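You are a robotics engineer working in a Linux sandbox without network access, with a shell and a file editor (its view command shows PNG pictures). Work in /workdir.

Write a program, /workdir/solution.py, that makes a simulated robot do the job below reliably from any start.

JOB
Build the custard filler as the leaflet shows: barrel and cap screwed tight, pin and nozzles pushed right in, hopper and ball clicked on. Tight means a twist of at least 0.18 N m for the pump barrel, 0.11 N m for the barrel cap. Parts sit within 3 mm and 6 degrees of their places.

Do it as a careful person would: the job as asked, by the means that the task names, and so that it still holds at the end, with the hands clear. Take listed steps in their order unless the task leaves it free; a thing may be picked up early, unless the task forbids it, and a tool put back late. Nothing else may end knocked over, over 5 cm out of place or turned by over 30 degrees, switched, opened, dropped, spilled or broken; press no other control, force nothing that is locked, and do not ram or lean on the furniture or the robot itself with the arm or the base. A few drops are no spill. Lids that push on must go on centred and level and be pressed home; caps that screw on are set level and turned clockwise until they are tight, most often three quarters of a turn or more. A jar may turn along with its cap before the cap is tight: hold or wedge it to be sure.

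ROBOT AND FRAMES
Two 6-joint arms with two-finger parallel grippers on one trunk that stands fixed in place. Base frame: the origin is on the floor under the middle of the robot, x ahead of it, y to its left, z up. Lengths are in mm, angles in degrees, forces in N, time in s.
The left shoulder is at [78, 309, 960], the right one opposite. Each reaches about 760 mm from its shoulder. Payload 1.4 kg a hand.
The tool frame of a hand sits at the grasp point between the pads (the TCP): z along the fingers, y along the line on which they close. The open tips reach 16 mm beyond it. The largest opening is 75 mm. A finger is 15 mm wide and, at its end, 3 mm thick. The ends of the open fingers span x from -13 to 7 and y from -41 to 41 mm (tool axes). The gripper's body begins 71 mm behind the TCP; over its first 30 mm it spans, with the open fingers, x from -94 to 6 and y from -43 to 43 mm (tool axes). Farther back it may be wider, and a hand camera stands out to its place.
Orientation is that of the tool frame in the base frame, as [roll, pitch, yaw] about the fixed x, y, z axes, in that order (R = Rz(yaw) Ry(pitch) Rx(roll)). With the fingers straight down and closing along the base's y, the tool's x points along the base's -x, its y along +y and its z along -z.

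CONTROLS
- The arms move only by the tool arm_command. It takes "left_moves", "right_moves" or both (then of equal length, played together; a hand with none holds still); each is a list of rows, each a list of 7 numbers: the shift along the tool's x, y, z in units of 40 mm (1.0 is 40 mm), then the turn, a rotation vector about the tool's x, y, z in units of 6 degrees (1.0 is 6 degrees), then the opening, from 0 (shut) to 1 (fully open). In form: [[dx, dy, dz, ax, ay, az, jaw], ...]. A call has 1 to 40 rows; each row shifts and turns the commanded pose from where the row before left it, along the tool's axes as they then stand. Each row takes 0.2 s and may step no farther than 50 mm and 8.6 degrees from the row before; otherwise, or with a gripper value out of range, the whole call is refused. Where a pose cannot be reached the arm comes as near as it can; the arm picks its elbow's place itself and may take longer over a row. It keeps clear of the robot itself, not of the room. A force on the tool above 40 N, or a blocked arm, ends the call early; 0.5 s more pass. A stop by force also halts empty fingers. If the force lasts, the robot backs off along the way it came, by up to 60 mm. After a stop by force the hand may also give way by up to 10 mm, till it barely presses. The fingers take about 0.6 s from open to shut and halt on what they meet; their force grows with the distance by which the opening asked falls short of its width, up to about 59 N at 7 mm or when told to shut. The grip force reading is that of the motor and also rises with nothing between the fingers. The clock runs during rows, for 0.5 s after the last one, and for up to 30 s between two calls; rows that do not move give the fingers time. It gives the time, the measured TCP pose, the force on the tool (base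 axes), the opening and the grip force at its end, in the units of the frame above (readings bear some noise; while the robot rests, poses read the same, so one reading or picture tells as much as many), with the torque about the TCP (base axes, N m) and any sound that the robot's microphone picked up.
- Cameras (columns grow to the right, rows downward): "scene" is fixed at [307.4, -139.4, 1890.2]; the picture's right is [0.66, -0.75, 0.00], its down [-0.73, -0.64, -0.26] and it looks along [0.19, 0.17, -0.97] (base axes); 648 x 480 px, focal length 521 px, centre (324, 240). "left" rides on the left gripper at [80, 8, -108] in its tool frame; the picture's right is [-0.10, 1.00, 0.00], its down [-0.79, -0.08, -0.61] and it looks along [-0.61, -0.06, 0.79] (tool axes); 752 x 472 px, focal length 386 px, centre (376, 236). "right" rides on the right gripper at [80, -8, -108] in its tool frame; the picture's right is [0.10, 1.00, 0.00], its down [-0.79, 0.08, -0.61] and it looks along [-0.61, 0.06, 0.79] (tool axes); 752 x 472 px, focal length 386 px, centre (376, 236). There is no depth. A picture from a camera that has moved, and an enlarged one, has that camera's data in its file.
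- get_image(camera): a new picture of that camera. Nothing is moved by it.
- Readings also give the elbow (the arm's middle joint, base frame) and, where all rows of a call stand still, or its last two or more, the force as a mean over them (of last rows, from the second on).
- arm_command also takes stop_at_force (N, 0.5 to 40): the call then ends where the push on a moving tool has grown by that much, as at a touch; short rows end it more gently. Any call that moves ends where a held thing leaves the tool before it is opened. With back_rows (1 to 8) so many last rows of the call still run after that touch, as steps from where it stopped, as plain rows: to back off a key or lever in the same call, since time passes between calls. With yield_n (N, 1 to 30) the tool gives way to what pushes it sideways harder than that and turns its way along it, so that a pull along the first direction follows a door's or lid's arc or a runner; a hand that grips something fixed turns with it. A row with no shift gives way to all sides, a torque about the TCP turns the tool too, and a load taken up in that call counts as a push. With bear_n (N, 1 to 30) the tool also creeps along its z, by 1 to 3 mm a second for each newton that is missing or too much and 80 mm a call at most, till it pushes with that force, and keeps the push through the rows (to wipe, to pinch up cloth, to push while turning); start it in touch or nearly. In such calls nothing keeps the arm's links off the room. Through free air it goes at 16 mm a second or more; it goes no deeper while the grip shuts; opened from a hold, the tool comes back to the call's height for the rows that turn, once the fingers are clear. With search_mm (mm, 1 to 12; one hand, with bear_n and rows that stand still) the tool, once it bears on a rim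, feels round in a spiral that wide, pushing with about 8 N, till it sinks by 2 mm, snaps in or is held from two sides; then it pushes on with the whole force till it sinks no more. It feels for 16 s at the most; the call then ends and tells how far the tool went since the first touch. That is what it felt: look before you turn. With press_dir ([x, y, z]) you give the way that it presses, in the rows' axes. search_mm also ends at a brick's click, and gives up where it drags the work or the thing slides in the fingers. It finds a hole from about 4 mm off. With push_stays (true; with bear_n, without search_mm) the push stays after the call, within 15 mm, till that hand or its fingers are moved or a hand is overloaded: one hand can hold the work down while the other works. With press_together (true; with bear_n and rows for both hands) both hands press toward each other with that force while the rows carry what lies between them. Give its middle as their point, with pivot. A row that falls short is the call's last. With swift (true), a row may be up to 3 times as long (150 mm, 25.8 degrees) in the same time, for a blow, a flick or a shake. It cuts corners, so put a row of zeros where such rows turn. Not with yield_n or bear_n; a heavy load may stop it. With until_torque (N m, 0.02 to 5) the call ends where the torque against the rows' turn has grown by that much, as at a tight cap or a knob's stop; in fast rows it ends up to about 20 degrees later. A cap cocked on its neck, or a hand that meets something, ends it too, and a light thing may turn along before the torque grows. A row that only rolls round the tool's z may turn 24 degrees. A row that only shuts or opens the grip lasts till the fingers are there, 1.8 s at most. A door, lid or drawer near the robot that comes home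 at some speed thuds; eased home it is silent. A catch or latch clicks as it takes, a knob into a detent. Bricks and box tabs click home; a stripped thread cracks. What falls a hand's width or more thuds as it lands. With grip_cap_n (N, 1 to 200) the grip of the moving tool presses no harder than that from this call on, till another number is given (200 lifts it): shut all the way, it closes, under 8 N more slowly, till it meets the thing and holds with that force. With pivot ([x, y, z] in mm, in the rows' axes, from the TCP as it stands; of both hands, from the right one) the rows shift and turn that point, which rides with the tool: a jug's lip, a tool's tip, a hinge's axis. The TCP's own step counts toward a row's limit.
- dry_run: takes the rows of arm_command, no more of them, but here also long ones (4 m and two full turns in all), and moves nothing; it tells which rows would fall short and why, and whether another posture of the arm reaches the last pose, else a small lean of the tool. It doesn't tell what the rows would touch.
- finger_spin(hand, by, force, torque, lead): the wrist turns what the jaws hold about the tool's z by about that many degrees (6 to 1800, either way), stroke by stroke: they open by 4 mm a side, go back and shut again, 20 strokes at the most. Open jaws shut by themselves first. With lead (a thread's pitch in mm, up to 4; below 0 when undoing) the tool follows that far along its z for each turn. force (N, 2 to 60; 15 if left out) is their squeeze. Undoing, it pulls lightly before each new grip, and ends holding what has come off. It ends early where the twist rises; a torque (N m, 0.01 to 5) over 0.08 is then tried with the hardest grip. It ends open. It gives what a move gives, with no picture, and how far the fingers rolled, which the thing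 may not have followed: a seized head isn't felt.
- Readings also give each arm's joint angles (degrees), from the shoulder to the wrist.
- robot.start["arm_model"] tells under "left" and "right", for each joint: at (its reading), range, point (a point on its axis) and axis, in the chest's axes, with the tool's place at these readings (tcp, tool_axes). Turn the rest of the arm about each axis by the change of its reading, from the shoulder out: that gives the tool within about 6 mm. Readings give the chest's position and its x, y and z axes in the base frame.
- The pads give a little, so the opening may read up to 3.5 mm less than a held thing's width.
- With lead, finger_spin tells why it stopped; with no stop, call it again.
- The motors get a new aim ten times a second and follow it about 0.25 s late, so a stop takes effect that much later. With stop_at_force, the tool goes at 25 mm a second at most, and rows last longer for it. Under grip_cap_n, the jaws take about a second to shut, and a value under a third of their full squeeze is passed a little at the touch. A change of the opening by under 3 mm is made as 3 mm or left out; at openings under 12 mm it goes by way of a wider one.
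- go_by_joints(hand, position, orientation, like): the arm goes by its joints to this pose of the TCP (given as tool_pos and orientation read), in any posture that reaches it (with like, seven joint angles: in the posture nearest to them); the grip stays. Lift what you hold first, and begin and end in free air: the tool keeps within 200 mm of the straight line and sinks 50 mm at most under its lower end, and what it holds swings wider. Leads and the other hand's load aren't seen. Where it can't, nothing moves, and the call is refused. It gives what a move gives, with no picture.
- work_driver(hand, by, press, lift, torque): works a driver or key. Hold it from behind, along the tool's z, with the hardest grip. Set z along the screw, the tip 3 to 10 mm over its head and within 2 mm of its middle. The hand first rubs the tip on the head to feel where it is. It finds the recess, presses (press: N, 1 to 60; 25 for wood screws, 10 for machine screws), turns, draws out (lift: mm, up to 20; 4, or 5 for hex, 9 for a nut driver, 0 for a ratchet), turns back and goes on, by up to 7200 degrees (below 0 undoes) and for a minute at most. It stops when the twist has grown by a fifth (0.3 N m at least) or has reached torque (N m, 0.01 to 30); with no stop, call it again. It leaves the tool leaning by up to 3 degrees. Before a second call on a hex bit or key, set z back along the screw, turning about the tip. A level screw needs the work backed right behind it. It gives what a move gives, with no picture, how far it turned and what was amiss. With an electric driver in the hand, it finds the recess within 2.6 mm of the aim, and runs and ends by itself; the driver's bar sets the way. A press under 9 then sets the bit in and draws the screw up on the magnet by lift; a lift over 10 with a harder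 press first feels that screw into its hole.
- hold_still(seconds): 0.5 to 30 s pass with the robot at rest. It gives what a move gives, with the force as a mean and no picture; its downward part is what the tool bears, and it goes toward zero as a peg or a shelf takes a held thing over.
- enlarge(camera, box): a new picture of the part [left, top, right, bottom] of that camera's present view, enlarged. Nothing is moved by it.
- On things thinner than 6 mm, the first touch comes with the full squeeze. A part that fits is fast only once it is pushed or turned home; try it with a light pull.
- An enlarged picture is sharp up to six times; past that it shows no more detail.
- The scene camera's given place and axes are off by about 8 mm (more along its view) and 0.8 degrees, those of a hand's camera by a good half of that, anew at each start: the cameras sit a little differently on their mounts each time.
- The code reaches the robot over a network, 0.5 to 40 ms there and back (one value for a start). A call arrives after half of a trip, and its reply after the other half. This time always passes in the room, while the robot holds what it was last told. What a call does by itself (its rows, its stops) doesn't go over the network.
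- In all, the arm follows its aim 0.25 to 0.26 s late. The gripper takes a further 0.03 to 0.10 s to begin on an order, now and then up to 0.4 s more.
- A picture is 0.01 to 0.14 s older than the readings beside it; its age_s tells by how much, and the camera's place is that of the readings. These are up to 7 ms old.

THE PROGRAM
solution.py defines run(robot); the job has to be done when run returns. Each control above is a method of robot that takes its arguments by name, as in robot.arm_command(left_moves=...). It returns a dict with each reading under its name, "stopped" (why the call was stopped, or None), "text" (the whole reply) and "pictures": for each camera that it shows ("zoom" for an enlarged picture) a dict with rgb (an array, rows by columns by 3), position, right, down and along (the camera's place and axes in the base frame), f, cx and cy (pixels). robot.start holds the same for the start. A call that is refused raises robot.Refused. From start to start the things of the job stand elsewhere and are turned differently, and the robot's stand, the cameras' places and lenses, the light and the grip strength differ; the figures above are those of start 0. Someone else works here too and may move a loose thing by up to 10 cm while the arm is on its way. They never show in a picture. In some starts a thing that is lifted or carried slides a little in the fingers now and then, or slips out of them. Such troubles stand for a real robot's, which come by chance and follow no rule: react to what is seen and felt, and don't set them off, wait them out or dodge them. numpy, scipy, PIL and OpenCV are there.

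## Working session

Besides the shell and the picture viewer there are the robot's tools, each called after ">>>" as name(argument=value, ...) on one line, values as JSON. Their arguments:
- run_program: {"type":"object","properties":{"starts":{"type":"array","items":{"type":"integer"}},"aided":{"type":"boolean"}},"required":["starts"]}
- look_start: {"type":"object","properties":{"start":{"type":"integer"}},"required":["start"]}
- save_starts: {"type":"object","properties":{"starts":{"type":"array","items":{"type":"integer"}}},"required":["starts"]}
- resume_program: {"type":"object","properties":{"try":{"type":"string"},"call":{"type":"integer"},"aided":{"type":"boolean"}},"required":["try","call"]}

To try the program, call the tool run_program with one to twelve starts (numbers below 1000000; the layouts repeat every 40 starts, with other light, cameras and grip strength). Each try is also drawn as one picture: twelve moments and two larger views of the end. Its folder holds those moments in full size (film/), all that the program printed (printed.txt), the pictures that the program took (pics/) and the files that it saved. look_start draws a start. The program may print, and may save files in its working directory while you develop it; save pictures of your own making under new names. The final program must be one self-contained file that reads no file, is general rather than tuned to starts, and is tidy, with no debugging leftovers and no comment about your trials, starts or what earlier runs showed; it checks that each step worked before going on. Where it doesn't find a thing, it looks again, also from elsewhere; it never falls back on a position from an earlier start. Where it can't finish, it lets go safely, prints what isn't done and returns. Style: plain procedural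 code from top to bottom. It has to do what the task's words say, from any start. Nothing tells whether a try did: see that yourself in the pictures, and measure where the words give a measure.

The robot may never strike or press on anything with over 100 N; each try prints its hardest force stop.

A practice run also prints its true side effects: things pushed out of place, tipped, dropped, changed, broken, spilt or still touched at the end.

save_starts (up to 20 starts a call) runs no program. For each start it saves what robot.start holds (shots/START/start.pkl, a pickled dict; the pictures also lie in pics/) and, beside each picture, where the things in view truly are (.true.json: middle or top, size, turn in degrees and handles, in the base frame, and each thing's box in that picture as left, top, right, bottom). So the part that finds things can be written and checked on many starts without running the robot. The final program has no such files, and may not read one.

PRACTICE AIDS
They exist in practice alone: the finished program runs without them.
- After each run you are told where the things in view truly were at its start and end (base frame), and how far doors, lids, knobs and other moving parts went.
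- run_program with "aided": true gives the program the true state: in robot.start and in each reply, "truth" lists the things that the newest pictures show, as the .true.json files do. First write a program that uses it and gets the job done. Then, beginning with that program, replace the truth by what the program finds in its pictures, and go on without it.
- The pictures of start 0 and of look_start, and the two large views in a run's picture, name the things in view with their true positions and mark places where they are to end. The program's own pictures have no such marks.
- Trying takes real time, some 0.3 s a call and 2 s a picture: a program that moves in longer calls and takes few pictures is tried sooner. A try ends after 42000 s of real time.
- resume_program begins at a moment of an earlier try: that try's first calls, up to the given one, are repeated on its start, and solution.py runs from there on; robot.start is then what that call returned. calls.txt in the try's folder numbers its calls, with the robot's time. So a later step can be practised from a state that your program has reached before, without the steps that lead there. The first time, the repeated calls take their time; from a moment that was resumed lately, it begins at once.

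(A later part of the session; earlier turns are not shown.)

View /workdir/view/m.png

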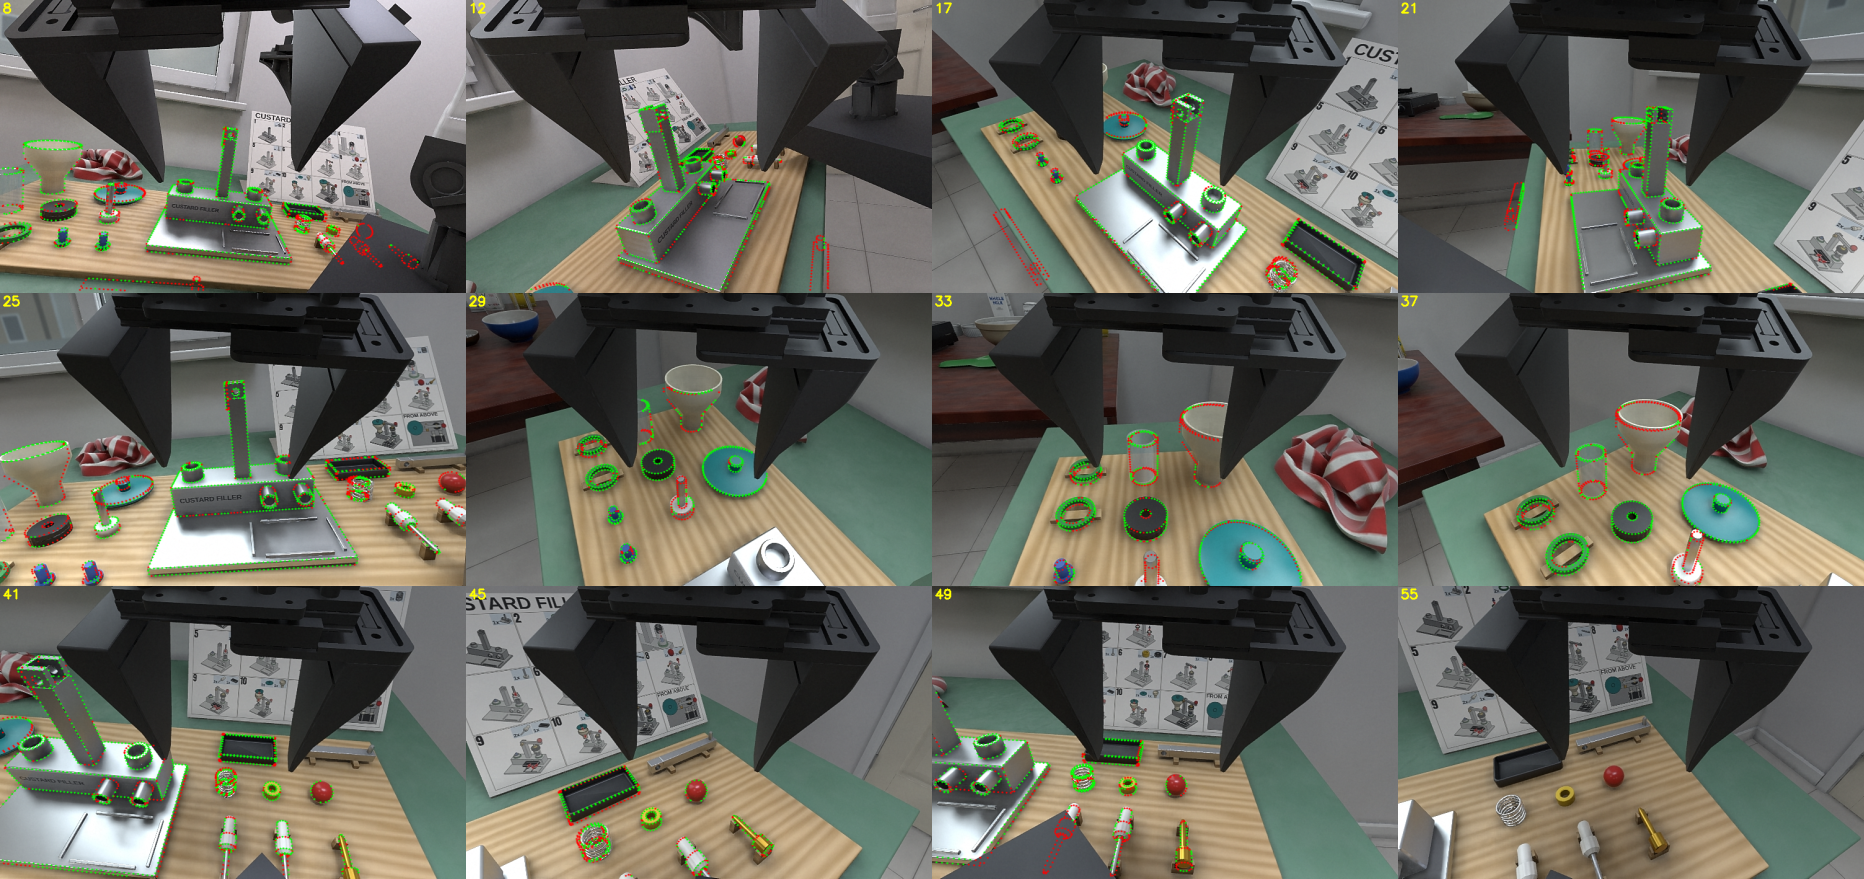

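```bash
cd /workdir; ls; ls dev dev/src runs; wc -l dev/src/*.py dev/*.py; cat solution.py
```

```text
dev
pics
runs
shots
solution.py
start0
view
dev:
__pycache__
all3.pkl
ba.py
ba2.py
ba3.py
base.py
body0.pkl
body0.py
body1.pkl
build.py
cams2.pkl
col.py
data.py
dv.py
fine.py
fing.py
geo.py
kerr.py
kin0.py
layout.pkl
leaf.py
m1.py
main.py
mont.py
montf.py
show.py
src
stiff.py
t1.py
wrap.py

dev/src:
a_geometry.py
b_kit.py
c_vision.py
d_arm.py
e_looking.py

runs:
001_start0
003_start0
004_start0
005_start0
006_start0
007_start0
008_start0
009_start0
009_start4
   181 dev/src/a_geometry.py
    73 dev/src/b_kit.py
   152 dev/src/c_vision.py
   243 dev/src/d_arm.py
   236 dev/src/e_looking.py
    63 dev/ba.py
    57 dev/ba2.py
    12 dev/ba3.py
    62 dev/base.py
    28 dev/body0.py
     2 dev/build.py
    27 dev/col.py
    14 dev/data.py
    20 dev/dv.py
    17 dev/fine.py
    49 dev/fing.py
   167 dev/geo.py
    29 dev/kerr.py
    16 dev/kin0.py
    37 dev/leaf.py
    16 dev/m1.py
   885 dev/main.py
    16 dev/mont.py
     9 dev/montf.py
    18 dev/show.py
    25 dev/stiff.py
    13 dev/t1.py
    60 dev/wrap.py
  2527 total
import sys
sys.path.insert(0,'/workdir/dev')
from wrap import *
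def job():
    m.get_ready(); save('ready')
    for h,a in m.arms.items(): log(h,a['offsets'],a['mount'][:3,3],a['lag'])
    log(m.carried(m.world['body'],[2.5,-45,103]))
def run(robot):
    begin(robot); guarded(job)
```

```bash
cd /workdir/dev; cat src/a_geometry.py src/b_kit.py
```

```text
"""Builds the custard filler of the leaflet.

The hand cameras find each part by laying a model's edges on the picture. The same fit, with the part in the
fingers and its seat in one view, steers it in, and afterwards tells whether it is home.

Lengths are in mm, angles in degrees, forces in N and torques in N m. Poses are 4 x 4 matrices. The body's frame
has its origin on the board under the post, x toward the pump, y away from the nozzles and z up.
"""
import cv2
import numpy as np
from scipy.optimize import least_squares
from scipy.spatial import ConvexHull
from scipy.spatial.transform import Rotation


class Trouble(Exception):
    """Something did not go as planned."""


# ---------------------------------------------------------------- poses

X, Y, Z = np.eye(3)


def pose(rotation, position):
    result = np.zeros(np.broadcast_shapes(np.shape(rotation)[:-2], np.shape(position)[:-1]) + (4, 4))
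    result[..., :3, :3], result[..., :3, 3], result[..., 3, 3] = rotation, position, 1
    return result


def shift(position):
    return pose(np.eye(3), position)


def turn(axis, angle=1.0):
    """A turn about an axis through the origin; a list of angles gives a list of poses."""
    return pose(Rotation.from_rotvec(np.multiply.outer(angle, axis), degrees=True).as_matrix(), np.zeros(3))


def inverse(frame):
    back = np.swapaxes(frame[..., :3, :3], -1, -2)
    return pose(back, -(back @ frame[..., :3, 3:])[..., 0])


def carried(frame, points):
    """The points of a frame, given in the frame that holds it."""
    return np.asarray(points, float) @ frame[:3, :3].T + frame[:3, 3]


def twist(numbers):
    """The pose of a shift and a rotation vector."""
    return shift(numbers[:3]) @ turn(numbers[3:6])


def untwist(frame):
    return np.concatenate([frame[..., :3, 3], Rotation.from_matrix(frame[..., :3, :3]).as_rotvec(degrees=True)], -1)


def pointing(heading, tilt):
    """The tool with its fingers tilted from straight down toward a heading, the camera behind them."""
    return turn(Z, heading) @ turn(Y, 180 - tilt)


def length(vector):
    return np.linalg.norm(vector, axis=-1)


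# ---------------------------------------------------------------- shapes: lists of convex or turned solids

def hull(corners, edges=True):
    """A convex solid with flat faces."""
    corners = np.array(corners, float)
    skin = ConvexHull(corners)
    lines = sorted(sorted(np.delete(face, k)) for i, face in enumerate(skin.simplices)
                   for k, j in enumerate(skin.neighbors[i])
                   if edges and j > i and skin.equations[i, :3] @ skin.equations[j, :3] < 0.97)
    return dict(frame=np.eye(4), planes=np.unique(skin.equations.round(5), axis=0), lines=corners[lines or []],
                middle=corners.mean(0), radius=length(corners - corners.mean(0)).max(), opaque=True)


def box(x0, x1, y0, y1, z0, z1, edges=True):
    return hull([[x, y, z] for x in (x0, x1) for y in (y0, y1) for z in (z0, z1)], edges)


def lathe(profile, frame=np.eye(4), opaque=True):
    """A solid turned about z from (radius, height) corners; a third entry marks a corner that shows no edge."""
    profile = np.array([(*corner, 0)[:3] for corner in profile], float)
    section = np.vstack([profile[:, :2] + nudge for nudge in ([0, 0], [-0.01, 0], [0, 0.01])])
    section[section[:, 0] <= 0, 0] = -50
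    low, high = profile[:, 1].min(), profile[:, 1].max()
    return dict(frame=frame, profile=profile, section=ConvexHull(section).equations, middle=Z * (low + high) / 2,
                radius=np.hypot(profile[:, 0].max(), (high - low) / 2), opaque=opaque)


def tube(outer, inner, low, high, frame=np.eye(4), opaque=True):
    return lathe([(inner, low), (outer, low), (outer, high), (inner, high), (inner, low, 1)], frame, opaque)


def placed(shape, frame):
    return [{**solid, 'frame': frame @ solid['frame']} for solid in shape]


def distance(shape, points, far=60):
    """About how far the points lie outside a shape, up to far; below zero inside it."""
    flat = points.reshape(-1, 3)
    result = np.full(len(flat), float(far))
    for solid in shape:
        offset = flat - carried(solid['frame'], solid['middle'])
        near = np.flatnonzero(np.einsum('ij,ij->i', offset, offset) < (solid['radius'] + far) ** 2)
        local = carried(inverse(solid['frame']), flat[near])
        if 'planes' in solid:
            outside = local @ solid['planes'][:, :3].T + solid['planes'][:, 3]
        else:
            outside = np.c_[length(local[:, :2]), local[:, 2]] @ solid['section'][:, :2].T + solid['section'][:, 2]
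        result[near] = np.minimum(result[near], outside.max(1))
    return result.reshape(points.shape[:-1])


def outline(shape, eye, step):
    """Points along the edges of a shape as seen from eye, and the directions of those edges."""
    points, directions = [np.zeros((0, 3))], [np.zeros((0, 3))]
    for solid in shape:
        frame, lines = solid['frame'], list(solid.get('lines', []))
        if 'profile' in solid:
            local = carried(inverse(frame), eye)
            for radius, height, smooth in solid['profile']:
                if radius > 0 and not smooth:
                    angles = np.linspace(0, 2 * np.pi, int(2 * np.pi * radius / step) + 4)[1:]
                    cos, sin = np.cos(angles), np.sin(angles)
                    points.append(carried(frame, np.c_[radius * cos, radius * sin, height + 0 * cos]))
                    directions.append(np.c_[-sin, cos, 0 * cos] @ frame[:3, :3].T)
            for (r0, z0, _), (r1, z1, _) in zip(solid['profile'], solid['profile'][1:]):
                graze = (r0 + (r1 - r0) / (z1 - z0) * (local[2] - z0)) / length(local[:2]) if z1 > z0 + 0.3 else 1
                if abs(graze) < 1:
                    for angle in np.arctan2(local[1], local[0]) + np.array([1, -1]) * np.arccos(graze):
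                        lines.append([[r * np.cos(angle), r * np.sin(angle), z] for r, z in ((r0, z0), (r1, z1))])
        for line in lines:
            start, end = carried(frame, line)
            count = max(1, int(length(end - start) / step))
            points.append(start + np.outer((np.arange(count) + 0.5) / count, end - start))
            directions.append(np.tile((end - start) / length(end - start), (count, 1)))
    return np.vstack(points), np.vstack(directions)


def hidden(shape, points, eye, slack):
    """Which points a shape hides from eye, when it is shrunk by slack (or grown, if that is below zero)."""
    result = np.zeros(len(points), bool)
    span = length(eye - points)
    rays = (points - eye) / span[:, None]
    for solid in shape:
        middle = carried(solid['frame'], solid['middle']) - eye
        near = np.flatnonzero(middle @ middle - (rays @ middle) ** 2 < (solid['radius'] + 3) ** 2)
        if not solid['opaque'] or not len(near):
            continue
        back = inverse(solid['frame'])
        p = carried(back, points[near])
        v = carried(back, eye) - p
        with np.errstate(divide='ignore', invalid='ignore'):
            if 'planes' in solid:
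                speed = v @ solid['planes'][:, :3].T
                t = -(p @ solid['planes'][:, :3].T + solid['planes'][:, 3] + slack) / speed
                result[near] |= np.where(speed < 0, t, 0).max(1).clip(0) < np.where(speed >= 0, t, 1).min(1).clip(None, 1)
                continue
            first = max(6 * slack, 0) / span[near]
            for (r0, z0, _), (r1, z1, _) in zip(solid['profile'], solid['profile'][1:]):
                if z0 == z1:
                    t = (z0 - p[:, 2]) / v[:, 2]
                    r = length(p[:, :2] + t[:, None] * v[:, :2])
                    result[near] |= (t > first) & (t < 1) & (r >= min(r0, r1)) & (r < max(r0, r1) - slack)
                    continue
                k = (r1 - r0) / (z1 - z0)
                r = r0 + k * (p[:, 2] - z0) - slack * np.sign(z1 - z0) * np.hypot(1, k)
                a = v[:, 0] ** 2 + v[:, 1] ** 2 - (k * v[:, 2]) ** 2
                b = p[:, 0] * v[:, 0] + p[:, 1] * v[:, 1] - r * k * v[:, 2]
                root = np.sqrt(b * b - a * (p[:, 0] ** 2 + p[:, 1] ** 2 - r * r))
                for t in ((-b - root) / a, (-b + root) / a):
                    z = p[:, 2] + t * v[:, 2]
                    result[near] |= (t > first) & (t < 1) & (z > min(z0, z1)) & (z < max(z0, z1))
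    return result


# ---------------------------------------------------------------- the kit

ALONG_Y = turn(X, -90)
INLET, PUMP = -80, 70
BODY = [
    box(-119.4, 124, -129, 39.2, 0.5, 11.6), box(-109.6, 103.9, -31, 31, 11.6, 61.5),
    *[lathe([(16.9, 61.5), (16.9, 79, 1), (15.6, 82), (11.8, 82), (11.8, 68, 1), (0, 68)], shift([x, 0, 0]))
      for x in (INLET, PUMP)],
    *[lathe([(0, -31), (8.9, -31, 1), (8.9, -56), (11.2, -56), (11.2, -31)], shift([x, 0, 43.6]) @ ALONG_Y)
      for x in (35, 85)],
    box(-11.8, 11.8, -15.7, 15.7, 61.5, 185.6), box(-15, -11.8, -15.7, 15.7, 170.6, 206),
    box(-11.8, 11.8, -15.7, -8.7, 185.6, 206), box(-11.8, 11.8, 8.7, 15.7, 185.6, 206),
    lathe([(5, -15.7)], shift([0, 0, 194]) @ ALONG_Y)]

# Upright parts have their origin in the middle of their foot, the handle in its hole, and the pin and the nozzles
# in the shoulder that seats, with y along the way in. rest: the origin's height over the board. axis: what the part
# is round about. colour: the logarithms of red / green, blue / green and brightness, each against the board's wood.
KIT = {
    'hopper': dict(rest=0, axis=Z, colour=(-0.08, 0.08, 0.0), shape=[
        lathe([(0, 0), (21.9, 0), (21.9, 32, 1)]),
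        lathe([(0, 32), (21.9, 32, 1), (52.1, 82.4, 1), (52.1, 108.4), (49.4, 108.4), (49.4, 83, 1), (0, 83)])]),
    'lid': dict(rest=0, axis=Z, colour=(-0.75, 0.25, 0.0), shape=[
        lathe([(0, 7.6), (54, 7.6), (54, 10.3), (0, 12.5)]),
        lathe([(0, 12.4), (9.9, 12.4), (11.7, 27.6), (10.1, 30), (0, 30)])]),
    'tray': dict(rest=0, axis=None, colour=(-0.12, 0.22, -1.1), shape=[
        *[hull([[x * s, y * t, z] for x, y in corners for z in (0.6, 17.3) for t in (1, -1)])
          for s in (1, -1) for corners in [((49.4, 27.2), (47.2, 27.2))]],
        *[box(-49.4, 49.4, y - 1.1, y + 1.1, 0.6, 17.3) for y in (26.1, -26.1)],
        box(-48, 48, -26, 26, 0.6, 2.5, edges=False)]),
    'handle': dict(rest=16, axis=None, colour=(-0.11, 0.18, -0.2), shape=[
        box(-10.7, 128, -7.7, 7.7, -7.8, 7.8), lathe([(3.9, 7.8), (3.9, 22.5), (0, 22.5)], shift([118.3, 0, 0])),
        *[lathe([(5, y)], ALONG_Y) for y in (-7.7, 7.7)]]),
    'cap': dict(rest=0, axis=Z, colour=(-0.11, 0.2, -0.9), shape=[tube(27.5, 6.6, 0.3, 17.8)]),
    'ball': dict(rest=0, axis=Z, colour=(0.8, 0.15, -0.9), shape=[
        lathe([(16.2 * np.cos(a), 14.6 + 16.2 * np.sin(a), 1) for a in np.radians(np.linspace(-60, 90, 16))])]),
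    'ring': dict(rest=7, axis=Z, colour=(-0.6, -0.25, -0.5), shape=[tube(23.8, 18.3, 0.25, 7.8)]),
    'collar': dict(rest=0, axis=Z, colour=(0.05, -0.75, -0.2), shape=[tube(12.9, 6.6, 0.3, 13.6)]),
    'cone': dict(rest=0, axis=Z, colour=(-0.38, 0.68, -0.8), shape=[
        lathe([(0, 0.3), (8, 0.3), (9.8, 3.5), (9.8, 5.7), (0, 5.7)]), lathe([(5.6, 5.7), (5.6, 24.6), (0, 24.6)])]),
    'pin': dict(rest=20, axis=Y, colour=(0.09, -0.58, -0.3), shape=[
        lathe([(0, -16.5), (8.7, -16.5), (8.7, 0), (0, 0)], ALONG_Y),
        lathe([(4, 0), (4, 37.2, 1), (1.8, 41.9), (0, 41.9)], ALONG_Y)]),
    'nozzle': dict(rest=20, axis=Y, colour=(-0.13, 0.2, 0.15), shape=[
        lathe([(0, -17.8), (5.7, -17.8), (9.9, -14), (9.9, 0), (0, 0)], ALONG_Y),
        lathe([(6.9, 0), (6.9, 22.9), (0, 22.9)], ALONG_Y),
        lathe([(0, -60.5), (1.8, -60.5), (2.9, -56, 1), (2.9, -17.8)], ALONG_Y)]),
    'piston': dict(rest=0, axis=Z, colour=(-0.11, 0.2, 0.0), shape=[
        lathe([(0, 0.3), (16.5, 0.3), (16.5, 13.8), (0, 13.8)]), lathe([(5.9, 13.8), (5.9, 72.7), (0, 72.7)])]),
    'spring': dict(rest=0, axis=Z, colour=(-0.1, 0.18, -0.1), shape=[
        tube(15.8, 13.4, z - 1.2, z + 1.2, opaque=False) for z in (1.3, 28.7)] + [
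        lathe([(0, 2), (15.6, 2, 1), (15.6, 28, 1), (0, 28)], opaque=False)]),
    'barrel': dict(rest=0, axis=Z, colour=(-0.1, 0.15, -0.1), shape=[tube(21.8, 18.9, 0.2, 75, opaque=False)]),
}


def kind(name):
    return KIT[name.split()[0]]


def filling(shape, low, high, count):
    """Points spread evenly over where the distance from a shape lies between low and high."""
    edges = outline(shape, np.array([300.0, 200, 100]), 3)[0]
    points = np.random.default_rng(0).uniform(edges.min(0) - max(high, 0), edges.max(0) + max(high, 0), (6000, 3))
    gap = distance(shape, points)
    return points[(gap > low) & (gap < high)][:count]


for part in KIT.values():
    part['inside'], part['around'] = filling(part['shape'], -99, -0.5, 24), filling(part['shape'], 6, 12, 24)
    part['skin'] = filling(part['shape'], -2, 0, 60)
    part['middle'] = part['skin'].mean(0)
```

```bash
cd /workdir/dev; cat src/c_vision.py src/d_arm.py
```

```text
# ---------------------------------------------------------------- fitting shapes to pictures
# A picture carries its camera's pose in the base frame, and the shape of the hand that hides some of it.

def project(picture, points):
    local = carried(inverse(picture['pose']), points)
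    scale = picture['f'] / np.maximum(local[..., 2:], 1e-3)
    return local[..., :2] * scale + [picture['cx'] - 0.5, picture['cy'] - 0.5]


def in_view(picture, points, blockers):
    pixels, eye = project(picture, points), picture['pose'][:3, 3]
    seen = ((pixels > 3) & (pixels < np.array(picture['rgb'].shape[1::-1]) - 4)).all(1)
    seen[seen] = ~hidden(picture['hand'], points[seen], eye, -1.2)
    seen[seen] = ~hidden(blockers, points[seen], eye, 0.25)
    return seen


def visible_edges(picture, shape, blockers, spacing):
    """Points on the shape's edges that the picture should show, their pixels and the edges' normals there."""
    eye = picture['pose'][:3, 3]
    away = length(carried(shape[0]['frame'], shape[0]['middle']) - eye)
    points, directions = outline(shape, eye, spacing * max(away, 80) / picture['f'])
    seen = in_view(picture, points, shape + blockers)
    pixels = project(picture, points[seen])
    along = project(picture, points[seen] + 0.1 * directions[seen]) - pixels
    return points[seen], pixels, along[:, ::-1] * [-1, 1] / (length(along)[:, None] + 1e-9)


def gradients(picture):
    if 'gradients' not in picture:
        smooth = cv2.GaussianBlur(np.sqrt(picture['rgb'].astype('f4') + 20) * 24, (0, 0), 0.9)
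        picture['gradients'] = [cv2.Sobel(smooth, cv2.CV_32F, k, 1 - k, scale=1 / 8) for k in (1, 0)]
        picture['grain'] = max(1.0, 2.5 * float(np.median(length(picture['gradients'][0][::4, ::4]))))
    return picture['gradients']


def edge_maps(picture, blur):
    """How much each pixel looks like an edge, for eight directions of its normal."""
    if 'maps' not in picture:
        gx, gy = gradients(picture)
        xx, xy, yy = (cv2.GaussianBlur(np.einsum('ijk,ijk->ij', a, b), (0, 0), 0.7)
                      for a, b in ((gx, gx), (gx, gy), (gy, gy)))
        across = [np.sqrt(np.maximum(0, cos * cos * xx + 2 * cos * sin * xy + sin * sin * yy))
                  for angle in np.arange(8) * np.pi / 8 for cos, sin in [np.float32([np.cos(angle), np.sin(angle)])]]
        picture['maps'] = {0: [np.maximum(0, across[k] - 1.5 * across[k - 4]) / (across[k] + 2 * picture['grain'])
                               for k in range(8)]}
    maps = picture['maps']
    if blur not in maps:
        maps[blur] = np.stack([cv2.GaussianBlur(m, (0, 0), blur) - cv2.blur(m, (int(8 * blur + 9) | 1,) * 2)
                               for m in maps[0]])
    return maps[blur]


def edge_score(picture, pixels, normals, blur):
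    """How well edge points lie on the picture's edges; the points run along the last axis but one."""
    maps = edge_maps(picture, blur)
    way = np.rint(np.arctan2(normals[..., 1], normals[..., 0]) * 8 / np.pi).astype(int) % 8
    at = np.rint(pixels.clip(0, np.array(maps.shape[:0:-1]) - 1)).astype(int)
    return maps[way, at[..., 1], at[..., 0]].sum(-1) * blur


def match(picture, pixels, normals, sigma):
    """For each edge point: how far along its normal the picture's edge lies, and how sure that is (0 to 1)."""
    gx, gy = gradients(picture)
    steps = np.arange(-int(3 * sigma + 2.5), int(3 * sigma + 2.5) + 1)
    nx, ny, along, across = normals[:, :1], normals[:, 1:], 0, 0
    for side in (-1.5, 0, 1.5):
        x, y = np.float32(pixels[:, :1] + steps * nx + side * ny), np.float32(pixels[:, 1:] + steps * ny - side * nx)
        a, b = cv2.remap(gx, x, y, cv2.INTER_CUBIC), cv2.remap(gy, x, y, cv2.INTER_CUBIC)
        across = across + (a * nx[..., None] + b * ny[..., None]) / 3
        along = along + (a * ny[..., None] - b * nx[..., None]) / 3
    before, here, after = (length(across)[:, k:len(steps) - 2 + k] for k in range(3))
    peak = (here > before) & (here >= after)
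    offset = steps[1:-1] + np.where(peak, 0.5 * (before - after) / np.minimum(before - 2 * here + after, -1e-6), 0)
    strength = np.maximum(0, here - 1.5 * length(along)[:, 1:-1]) ** 2 / (here ** 2 + (1.5 * picture['grain']) ** 2)
    weight = peak * strength * np.sqrt(here / (here.max(1)[:, None] + 1e-6)) * np.exp(-0.5 * (offset / sigma) ** 2)
    total = weight.sum(1)
    return (weight * offset).sum(1) / (total + 1e-9), total / (total + 0.15)


def fit(pictures, shape, guess, frame, spread, blockers=()):
    """Moves a shape from a guessed pose until its edges lie on those of the pictures.

    spread tells how far off the guess may be: shifts along the axes of frame, then turns about them.
    Gives the pose and the share of its edges that were found.
    """
    spread = np.array(spread, float)

    def moved(x):
        return frame @ twist(x * spread) @ inverse(frame)

    def linearise(x, spacing):
        views, now = [], moved(x)
        nudges = [moved(x + 0.01 * unit) @ inverse(now) for unit in np.eye(6)]
        for picture in pictures:
            points, pixels, normals = visible_edges(picture, placed(shape, now @ guess), list(blockers), spacing)
            if len(points):
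                slopes = np.stack([project(picture, carried(nudge, points)) - pixels for nudge in nudges], 2) / 0.01
                views.append((picture, pixels, normals, slopes))
        return views

    rng, x = np.random.default_rng(0), np.zeros(6)
    views = linearise(x, 5)
    total = sum(len(view[1]) for view in views)
    if total < 10:
        return guess, 0.0
    metric = sum(np.einsum('iak,ial->kl', view[3], view[3]) for view in views) / total
    size = np.sqrt(np.trace(metric))
    views = [(picture, *(array[keep] for array in arrays)) for picture, *arrays in views
             for keep in [rng.random(len(arrays[0])) < 300 / total]]

    def best(trials, blur, count):
        score = sum(edge_score(picture, pixels + (trials @ slopes.reshape(-1, 6).T).reshape(len(trials), -1, 2),
                               normals, blur) for picture, pixels, normals, slopes in views)
        return trials[np.argsort(0.0015 * (trials ** 2).sum(1) - score / min(total, 300))[:count]]

    trials = rng.normal(size=(int(np.clip(120 * size, 500, 4000)), 6)) * 1.3 * (spread > 0)
    for blur in [b for b in (6, 3, 3, 1.5, 1.5, 1.5) if b <= max(1.5, size / 2.5)]:
        trials = best(trials, blur, 25)
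        scatter = np.linalg.cholesky(np.linalg.inv(metric * 6 / blur ** 2 + 3 * np.eye(6)))
        trials = np.vstack([trials, np.repeat(trials, 20, 0) + rng.normal(size=(500, 6)) @ scatter.T * (spread > 0)])
    x, quality = best(trials, 1.5, 1)[0], 0.0
    for sigma in (2.5, 1.5, 1.0, 1.0):
        stiffness, pull, weights = np.eye(6), -x, []
        for picture, pixels, normals, slopes in linearise(x, 5):
            offset, weight = match(picture, pixels, normals, sigma)
            rows = np.einsum('ia,iak->ik', normals, slopes)
            stiffness = stiffness + 0.4 * rows.T @ (rows * weight[:, None])
            pull = pull + 0.4 * rows.T @ (weight * offset)
            weights.extend(weight)
        x, quality = x + np.linalg.solve(stiffness, pull), sum(weights) / (len(weights) + 5)
    return moved(x) @ guess, quality


def peaks(places, scores, apart, count):
    """The indices of the best places that lie some way apart."""
    found, scores = [], scores.copy()
    while len(found) < count and scores.max() > 0:
        found.append(scores.argmax())
        scores[length(places - places[found[-1]]) < apart] = 0
    return found


def colours(picture, points):
    """The logarithms of red / green, blue / green and brightness where the picture shows the points."""
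    if 'colours' not in picture:
        red, green, blue = np.log(cv2.GaussianBlur(picture['rgb'].astype('f4'), (0, 0), 1.2) + 12).transpose(2, 0, 1)
        picture['colours'] = np.dstack([red - green, blue - green, green])
    at = np.rint(project(picture, points).clip(0, np.array(picture['rgb'].shape[1::-1]) - 1)).astype(int)
    return picture['colours'][at[..., 1], at[..., 0]]


# ---------------------------------------------------------------- the robot and the room

SIDE = {'left': 1, 'right': -1}
LOWEST, HIGHEST = np.array([[-148, -88, 20, -88, 2, -118], [173, 118, 175, 88, 178, 118]])
FOREARM, CROOK = np.hypot(245, 60), np.degrees(np.arctan2(60, 245))
STIFFNESS = np.radians([80, 80, 80, 10, 10, 10])  # N m for each degree that a joint is short of its aim
FRICTION_LAG = np.array([0.27, 0.8, 0.8, 0.6, 0.4, 0.45])
BACKLASH = np.array([0.17, 0, 0, 0, 0.12, 0])
HOME = np.array([-20, -8, 100, 80, 90, 0.0])
STAND = [box(-70, 170, -400, 400, 845, 895), lathe([(0, 895), (30, 895), (30, 1900), (0, 1900)], shift([-20, 0, 0]))]

KNUCKLE = [(7.9, 0, -13), (7.9, 6.4, -13), (-29.5, 0, -12), (-29.5, 3, -13)]
HEEL = [(8.7, 0, -56), (8.7, 24, -56), (-39, 0, -27), (-39, 24, -56)]
FINGER = [KNUCKLE + [(7.2, 0, 15.5), (7.2, 2.2, 14.2), (-4.7, 0, 16.5), (-4, 2.2, 15.5)],
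          KNUCKLE + HEEL + [(8.7, 18, -42.6)], HEEL + [(-94, 0, -43), (-94, 0, -56), (-94, 24, -56)]]
FINGERS = {side: [hull(np.array(piece) * [1, side, 1]) for piece in FINGER] for side in (1, -1)}
PALM = box(-95, 9, -62, 62, -101, -55)
FINGER_POINTS = np.unique(np.vstack([outline(FINGERS[1][:1], Z, 8)[0], outline(FINGERS[1][1:], Z, 22)[0],
                                     *FINGER]).round(), axis=0)
HAND_BALLS = np.array([(x, y, -78, 28) for x in (-74, -43, -12) for y in (-40, -13, 13, 40)]
                      + [(-44, 0, z, 44) for z in (-120, -166)] + [(85, 0, -114, 26), (55, 0, -128, 16), (25, 0, -138, 16)])
FINGER_EDGES = [[(7.22, 2.11, 14.13), (7.88, 6.34, -12.82), (8.67, 17.89, -42.58)],
                [(-4.7, -0.11, 16.44), (-16.85, -0.15, 2.89), (-28.4, 0.45, -11.04), (-38.96, 0.57, -26.72)],
                [(7.22, 2.11, 14.13), (6.76, 0, 15.3), (-4.7, -0.11, 16.44)]]

# What the program knows. world: the poses of the body and the board, of the loose parts, and (in the body's frame)
# of the fitted ones. arms: each arm's aim, readings and calibration, and what it holds.
robot = None
world = {}
arms = {}


def links(hand, joints):
    """The frames that the six joints carry, and last the tool's; the joints' axes are in joint_axes."""
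    joints = np.asarray(joints, float) - [0, 0, 90, 0, 90, 0]
    origins = [(60, 300 * SIDE[hand], 960), (20, 0, 0), (0, 0, 264), (245, 0, 60), (74, 0, 0), (0, 0, 0)]
    frames = [np.eye(4)]
    for k, (origin, axis) in enumerate(zip(origins, joint_axes(hand))):
        frames.append(frames[-1] @ shift(origin) @ turn(axis, joints[..., k]))
    return frames[1:] + [frames[-1] @ shift([166.3, 0, -44]) @ turn(Y, 90)]


def joint_axes(hand):
    return [-SIDE[hand] * Z, Y, Y, Y, SIDE[hand] * Z, -SIDE[hand] * X]


def joints_for(hand, tool):
    """The joint angles for a pose of the tool; out of reach, the elbow comes out straight."""
    side = SIDE[hand]
    x, y, z, position = np.moveaxis(tool[..., :3, :], -1, 0)
    wrist = position - 166.3 * z - 44 * x - [60, 300 * side, 960]
    heading = np.arctan2(wrist[..., 1], wrist[..., 0])
    ahead = np.stack([np.cos(heading), np.sin(heading), 0 * heading], -1)
    pitch = np.arctan2((z * ahead).sum(-1), z[..., 2]) % (2 * np.pi)
    yaw = np.arcsin(np.cross(ahead, z)[..., 2].clip(-1, 1))
    out, up = length(wrist[..., :2]) - 20 - 74 * np.sin(pitch), wrist[..., 2] - 74 * np.cos(pitch)
    elbow = np.arccos(((out ** 2 + up ** 2 - 264 ** 2 - FOREARM ** 2) / (2 * 264 * FOREARM)).clip(-1, 1))
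    shoulder = np.arctan2(out, up) - np.arctan2(FOREARM * np.sin(elbow), 264 + FOREARM * np.cos(elbow))
    top = np.sin(pitch)[..., None] * Z - np.cos(pitch)[..., None] * ahead
    roll = np.arctan2((top * y).sum(-1), -(top * x).sum(-1))
    angles = [-side * heading, shoulder, elbow, pitch - shoulder - elbow, side * yaw, -side * roll]
    return np.degrees(np.stack(angles, -1)) + [0, 0, CROOK, -CROOK, 90, 0]


def room_in_joints(joints):
    """How far the joints are from their limits."""
    return np.minimum(joints - LOWEST, HIGHEST - joints).min(-1)


def tool_of(hand):
    return links(hand, arms[hand]['joints'] + arms[hand]['offsets'])[-1]


def hand_shape(gap):
    return [PALM] + [solid for side in (1, -1) for solid in placed(FINGERS[side], shift([0, side * gap / 2, 0]))]


def things(without=()):
    """The shape of the body and of all parts that stand about or are fitted."""
    poses = {**world['loose'], **{name: world['body'] @ seat for name, seat in world['fitted'].items()}}
    shape = [] if 'body' in without else placed(BODY, world['body'])
    return shape + [solid for name, at in poses.items() if name not in without
                    for solid in placed(kind(name)['shape'], at)]


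def clearance(hand, joints, gap, shape, load=np.zeros((0, 3))):
    """For each posture: how far the arm, and a load (points in the tool's frame), keep from a shape and the room."""
    frames = links(hand, joints)
    fingers = FINGER_POINTS + [0, gap / 2, 0]
    local = np.vstack([HAND_BALLS[:, :3], fingers, fingers * [1, -1, 1], load])
    radii = np.r_[[42] * 5, HAND_BALLS[:, 3], np.zeros(len(local) - len(HAND_BALLS))]
    forearm = np.linspace(frames[2][:, :3, 3], frames[3][:, :3, 3], 5, axis=1)
    points = np.hstack([forearm, local @ frames[6][:, :3, :3].transpose(0, 2, 1) + frames[6][:, None, :3, 3]])
    other_arm = box(-100, 320, *np.sort(-SIDE[hand] * np.array([200, 480])), 895, 1350)
    on_board = carried(inverse(world['board']), points)
    leaflet = np.maximum(180 + 0.3 * on_board[..., 2] - on_board[..., 1], on_board[..., 2] - 300)
    gaps = np.minimum.reduce([distance(shape + world['unseen'] + STAND + [other_arm], points, 80),
                              on_board[..., 2], leaflet])
    return (gaps - radii).min(1)


# ---------------------------------------------------------------- moving
# The joints are springs with friction. Each move therefore aims a little past its goal, by the lag that the joint
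# last showed in that direction, and a push is made by aiming as far past the contact as the force takes.

def note(reply):
    """Takes in the readings of a reply."""
    for hand, arm in arms.items():
        rotation = Rotation.from_euler('xyz', reply[hand + '_orientation'], degrees=True).as_matrix()
        arm['read'] = joints_for(hand, pose(rotation, reply[hand + '_tool_pos']))
        arm['joints'] = np.clip(arm.get('joints', arm['read']), arm['read'] - BACKLASH, arm['read'] + BACKLASH)
        arm['gap'] = reply[hand + '_finger_gap']
        arm['force'] = np.array(reply.get(hand + '_mean force') or reply[hand + '_force'])
        arm['torque'] = np.array(reply[hand + '_ft_torque'])
    return reply


def set_aim(hand, joints):
    """Goes to a posture close by with the absolute command, after which the arm's aim is known exactly."""
    tool = links(hand, joints)[-1]
    angles = Rotation.from_matrix(tool[:3, :3]).as_euler('xyz', degrees=True)
    note(robot.go_by_joints(hand=hand, position=tool[:3, 3].tolist(), orientation=angles.tolist()))
    arms[hand].update(aim=np.array(joints), aim_known=True)


def play(hand, aims, **options):
    """Runs through the aims (joint angles), a row for each. Gives the last reply."""
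    arm, path = arms[hand], [arms[hand]['aim']]
    for aim in np.clip(aims, LOWEST - 5 * np.eye(6)[2], HIGHEST):
        step = untwist(inverse(links(hand, path[-1])[-1]) @ links(hand, aim)[-1])
        path.extend(np.linspace(path[-1], aim, int(max(length(step[:3]) / 44, length(step[3:]) / 7.8)) + 2)[1:])
    tools = links(hand, path)[-1]
    rows = np.c_[untwist(inverse(tools[:-1]) @ tools[1:]) / [40, 40, 40, 6, 6, 6], [arm['jaw'] / 75] * (len(path) - 1)]
    for first in range(0, len(rows), 40):
        reply = note(robot.arm_command(**{hand + '_moves': rows[first:first + 40].tolist()}, **options))
        if reply['stopped']:
            arm.update(aim=arm['read'], aim_known=False)
            return reply
    arm['aim'] = path[-1]
    return reply


def set_jaw(hand, opening, force=200):
    arms[hand]['jaw'] = min(opening, 75)
    play(hand, [arms[hand]['aim']] * (1 if opening else 3), grip_cap_n=force)


def follow(hand, path, **options):
    """Moves along true postures, leading each joint by its lag."""
    arm = arms[hand]
    path = np.vstack([arm['joints'], path - arm['offsets']])
    steps, moving = np.diff(path, axis=0), np.abs(path - path[0]).max(0) > 0.12
    ways = np.where(np.abs(steps) > 0.01, np.sign(steps), np.sign(path[-1] - path[0]))
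    aims = path[1:] + ways * (np.where(ways > 0, *arm['lag']) + BACKLASH)
    return play(hand, np.where(moving, aims, arm['aim']), **options), ways[-1] * (np.abs(path[-1] - path[0]) > 0.6)


def glide(hand, goal, speed=60, learn=False, **options):
    """Moves the tool in a straight line. In free air it can learn the joints' lag on the way."""
    arm, start = arms[hand], tool_of(hand)
    step = untwist(inverse(start) @ goal)
    count = int(max(length(step[:3]), 4 * length(step[3:])) / (0.2 * speed)) + 1
    tools = np.array([start @ twist(step * k / count) for k in range(1, count + 1)])
    reply, ways = follow(hand, joints_for(hand, tools), **options)
    if learn and not reply['stopped']:
        lag = np.clip((arm['aim'] - arm['read']) * ways, -1, 2.5)
        arm['lag'] += 0.5 * np.array([ways > 0, ways < 0]) * (lag - arm['lag'])
    return reply


def settle(hand, goal, way=-Z):
    """Comes to rest at a pose after a short run-up in every joint, ready to go on along way."""
    joints = joints_for(hand, goal)
    run_up = joints - joints_for(hand, shift(-12 * way) @ goal)
    run_up = np.where(run_up < -0.02, -1, 1) * np.maximum(np.abs(run_up), 0.8)
    follow(hand, np.linspace(arms[hand]['joints'] + arms[hand]['offsets'], joints - run_up, 3)[1:])
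    glide(hand, goal, 35, learn=True)


def load_of(hand):
    arm = arms[hand]
    return carried(arm['grip'], kind(arm['held'])['skin']) if arm['held'] else np.zeros((0, 3))


def route(hand, goal):
    """Postures that lead to a goal posture clear of everything, going up and over where need be."""
    arm, shape, load = arms[hand], things(), load_of(hand)
    nodes = [arm['joints'] + arm['offsets'], goal]
    ends = links(hand, nodes)[-1]
    end_room = clearance(hand, nodes, arm['gap'], shape, load)
    cruise = world['board'][2, 3] + 125 + length(load).max(initial=20).clip(None, 70)  # over the tallest loose part
    lifted = [[0], [1]]
    for tool, group in zip(ends, lifted):
        inward = ([60, 300 * SIDE[hand], 0] - tool[:3, 3]) * [1, 1, 0]
        for up in (0, 40, 90, 150, 220, 290):
            for back in (0, 0.12, 0.3):
                joints = joints_for(hand, shift(up * Z + back * inward) @ tool)
                if up + back and room_in_joints(joints) > 2:
                    group.append(len(nodes))
                    nodes.append(joints)
    tools, checked = links(hand, nodes)[-1], {}

    def span(a, b):
        return length(tools[a, :3, 3] - tools[b, :3, 3]) + 2 * np.abs(nodes[a] - nodes[b]).max()

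    def free(a, b):
        if (a, b) not in checked:
            joints = np.linspace(nodes[a], nodes[b], int(span(a, b) / 18) + 2)
            points = links(hand, joints)[-1][:, :3, 3]
            offsets = points[:, None] - ends[:, :3, 3]
            floor = np.minimum(cruise, (ends[:, 2, 3] - 15 + 0.6 * length(offsets[..., :2])).min(1))
            need = np.minimum(26, (end_room - 1 + 0.15 * length(offsets)).min(1))
            checked[a, b] = all(points[:, 2] >= floor) and all(clearance(hand, joints, arm['gap'], shape, load) >= need)
        return checked[a, b]

    for _, a, b in sorted((span(0, a) + span(a, b) + span(b, 1), a, b) for a in lifted[0] for b in lifted[1]):
        legs = [(i, j) for i, j in ((0, a), (b, 1), (a, b)) if i != j]
        if all(free(*leg) for leg in legs):
            return [nodes[k] for k in dict.fromkeys([0, a, b, 1])]
    raise Trouble('there is no free way for the %s arm' % hand)


def travel(hand, goal):
    """Goes to a pose of the tool, or to a posture, by a free way. The other arm goes home first."""
    for other, arm in arms.items():
        if other != hand and not arm['home']:
            travel(other, HOME)
    arm = arms[hand]
    if not arm['aim_known']:
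        set_aim(hand, arm['read'])
    stops, path = route(hand, goal if goal is HOME else joints_for(hand, goal)), []
    for a, b in zip(stops, stops[1:]):
        step = untwist(inverse(links(hand, a)[-1]) @ links(hand, b)[-1])
        count = int(max(length(step[:3]) / 30, length(step[3:]) / 5.5, np.abs(b - a).max() / 7)) + 2
        share = np.arange(1, count + 1) / count
        path.extend(a + np.outer(share - np.sin(2 * np.pi * share) / 10, b - a))
    arm['home'] = False
    reply, _ = follow(hand, np.array(path))
    if reply['stopped']:
        raise Trouble('the %s arm %s' % (hand, reply['stopped']))
    arm['home'] = goal is HOME
```

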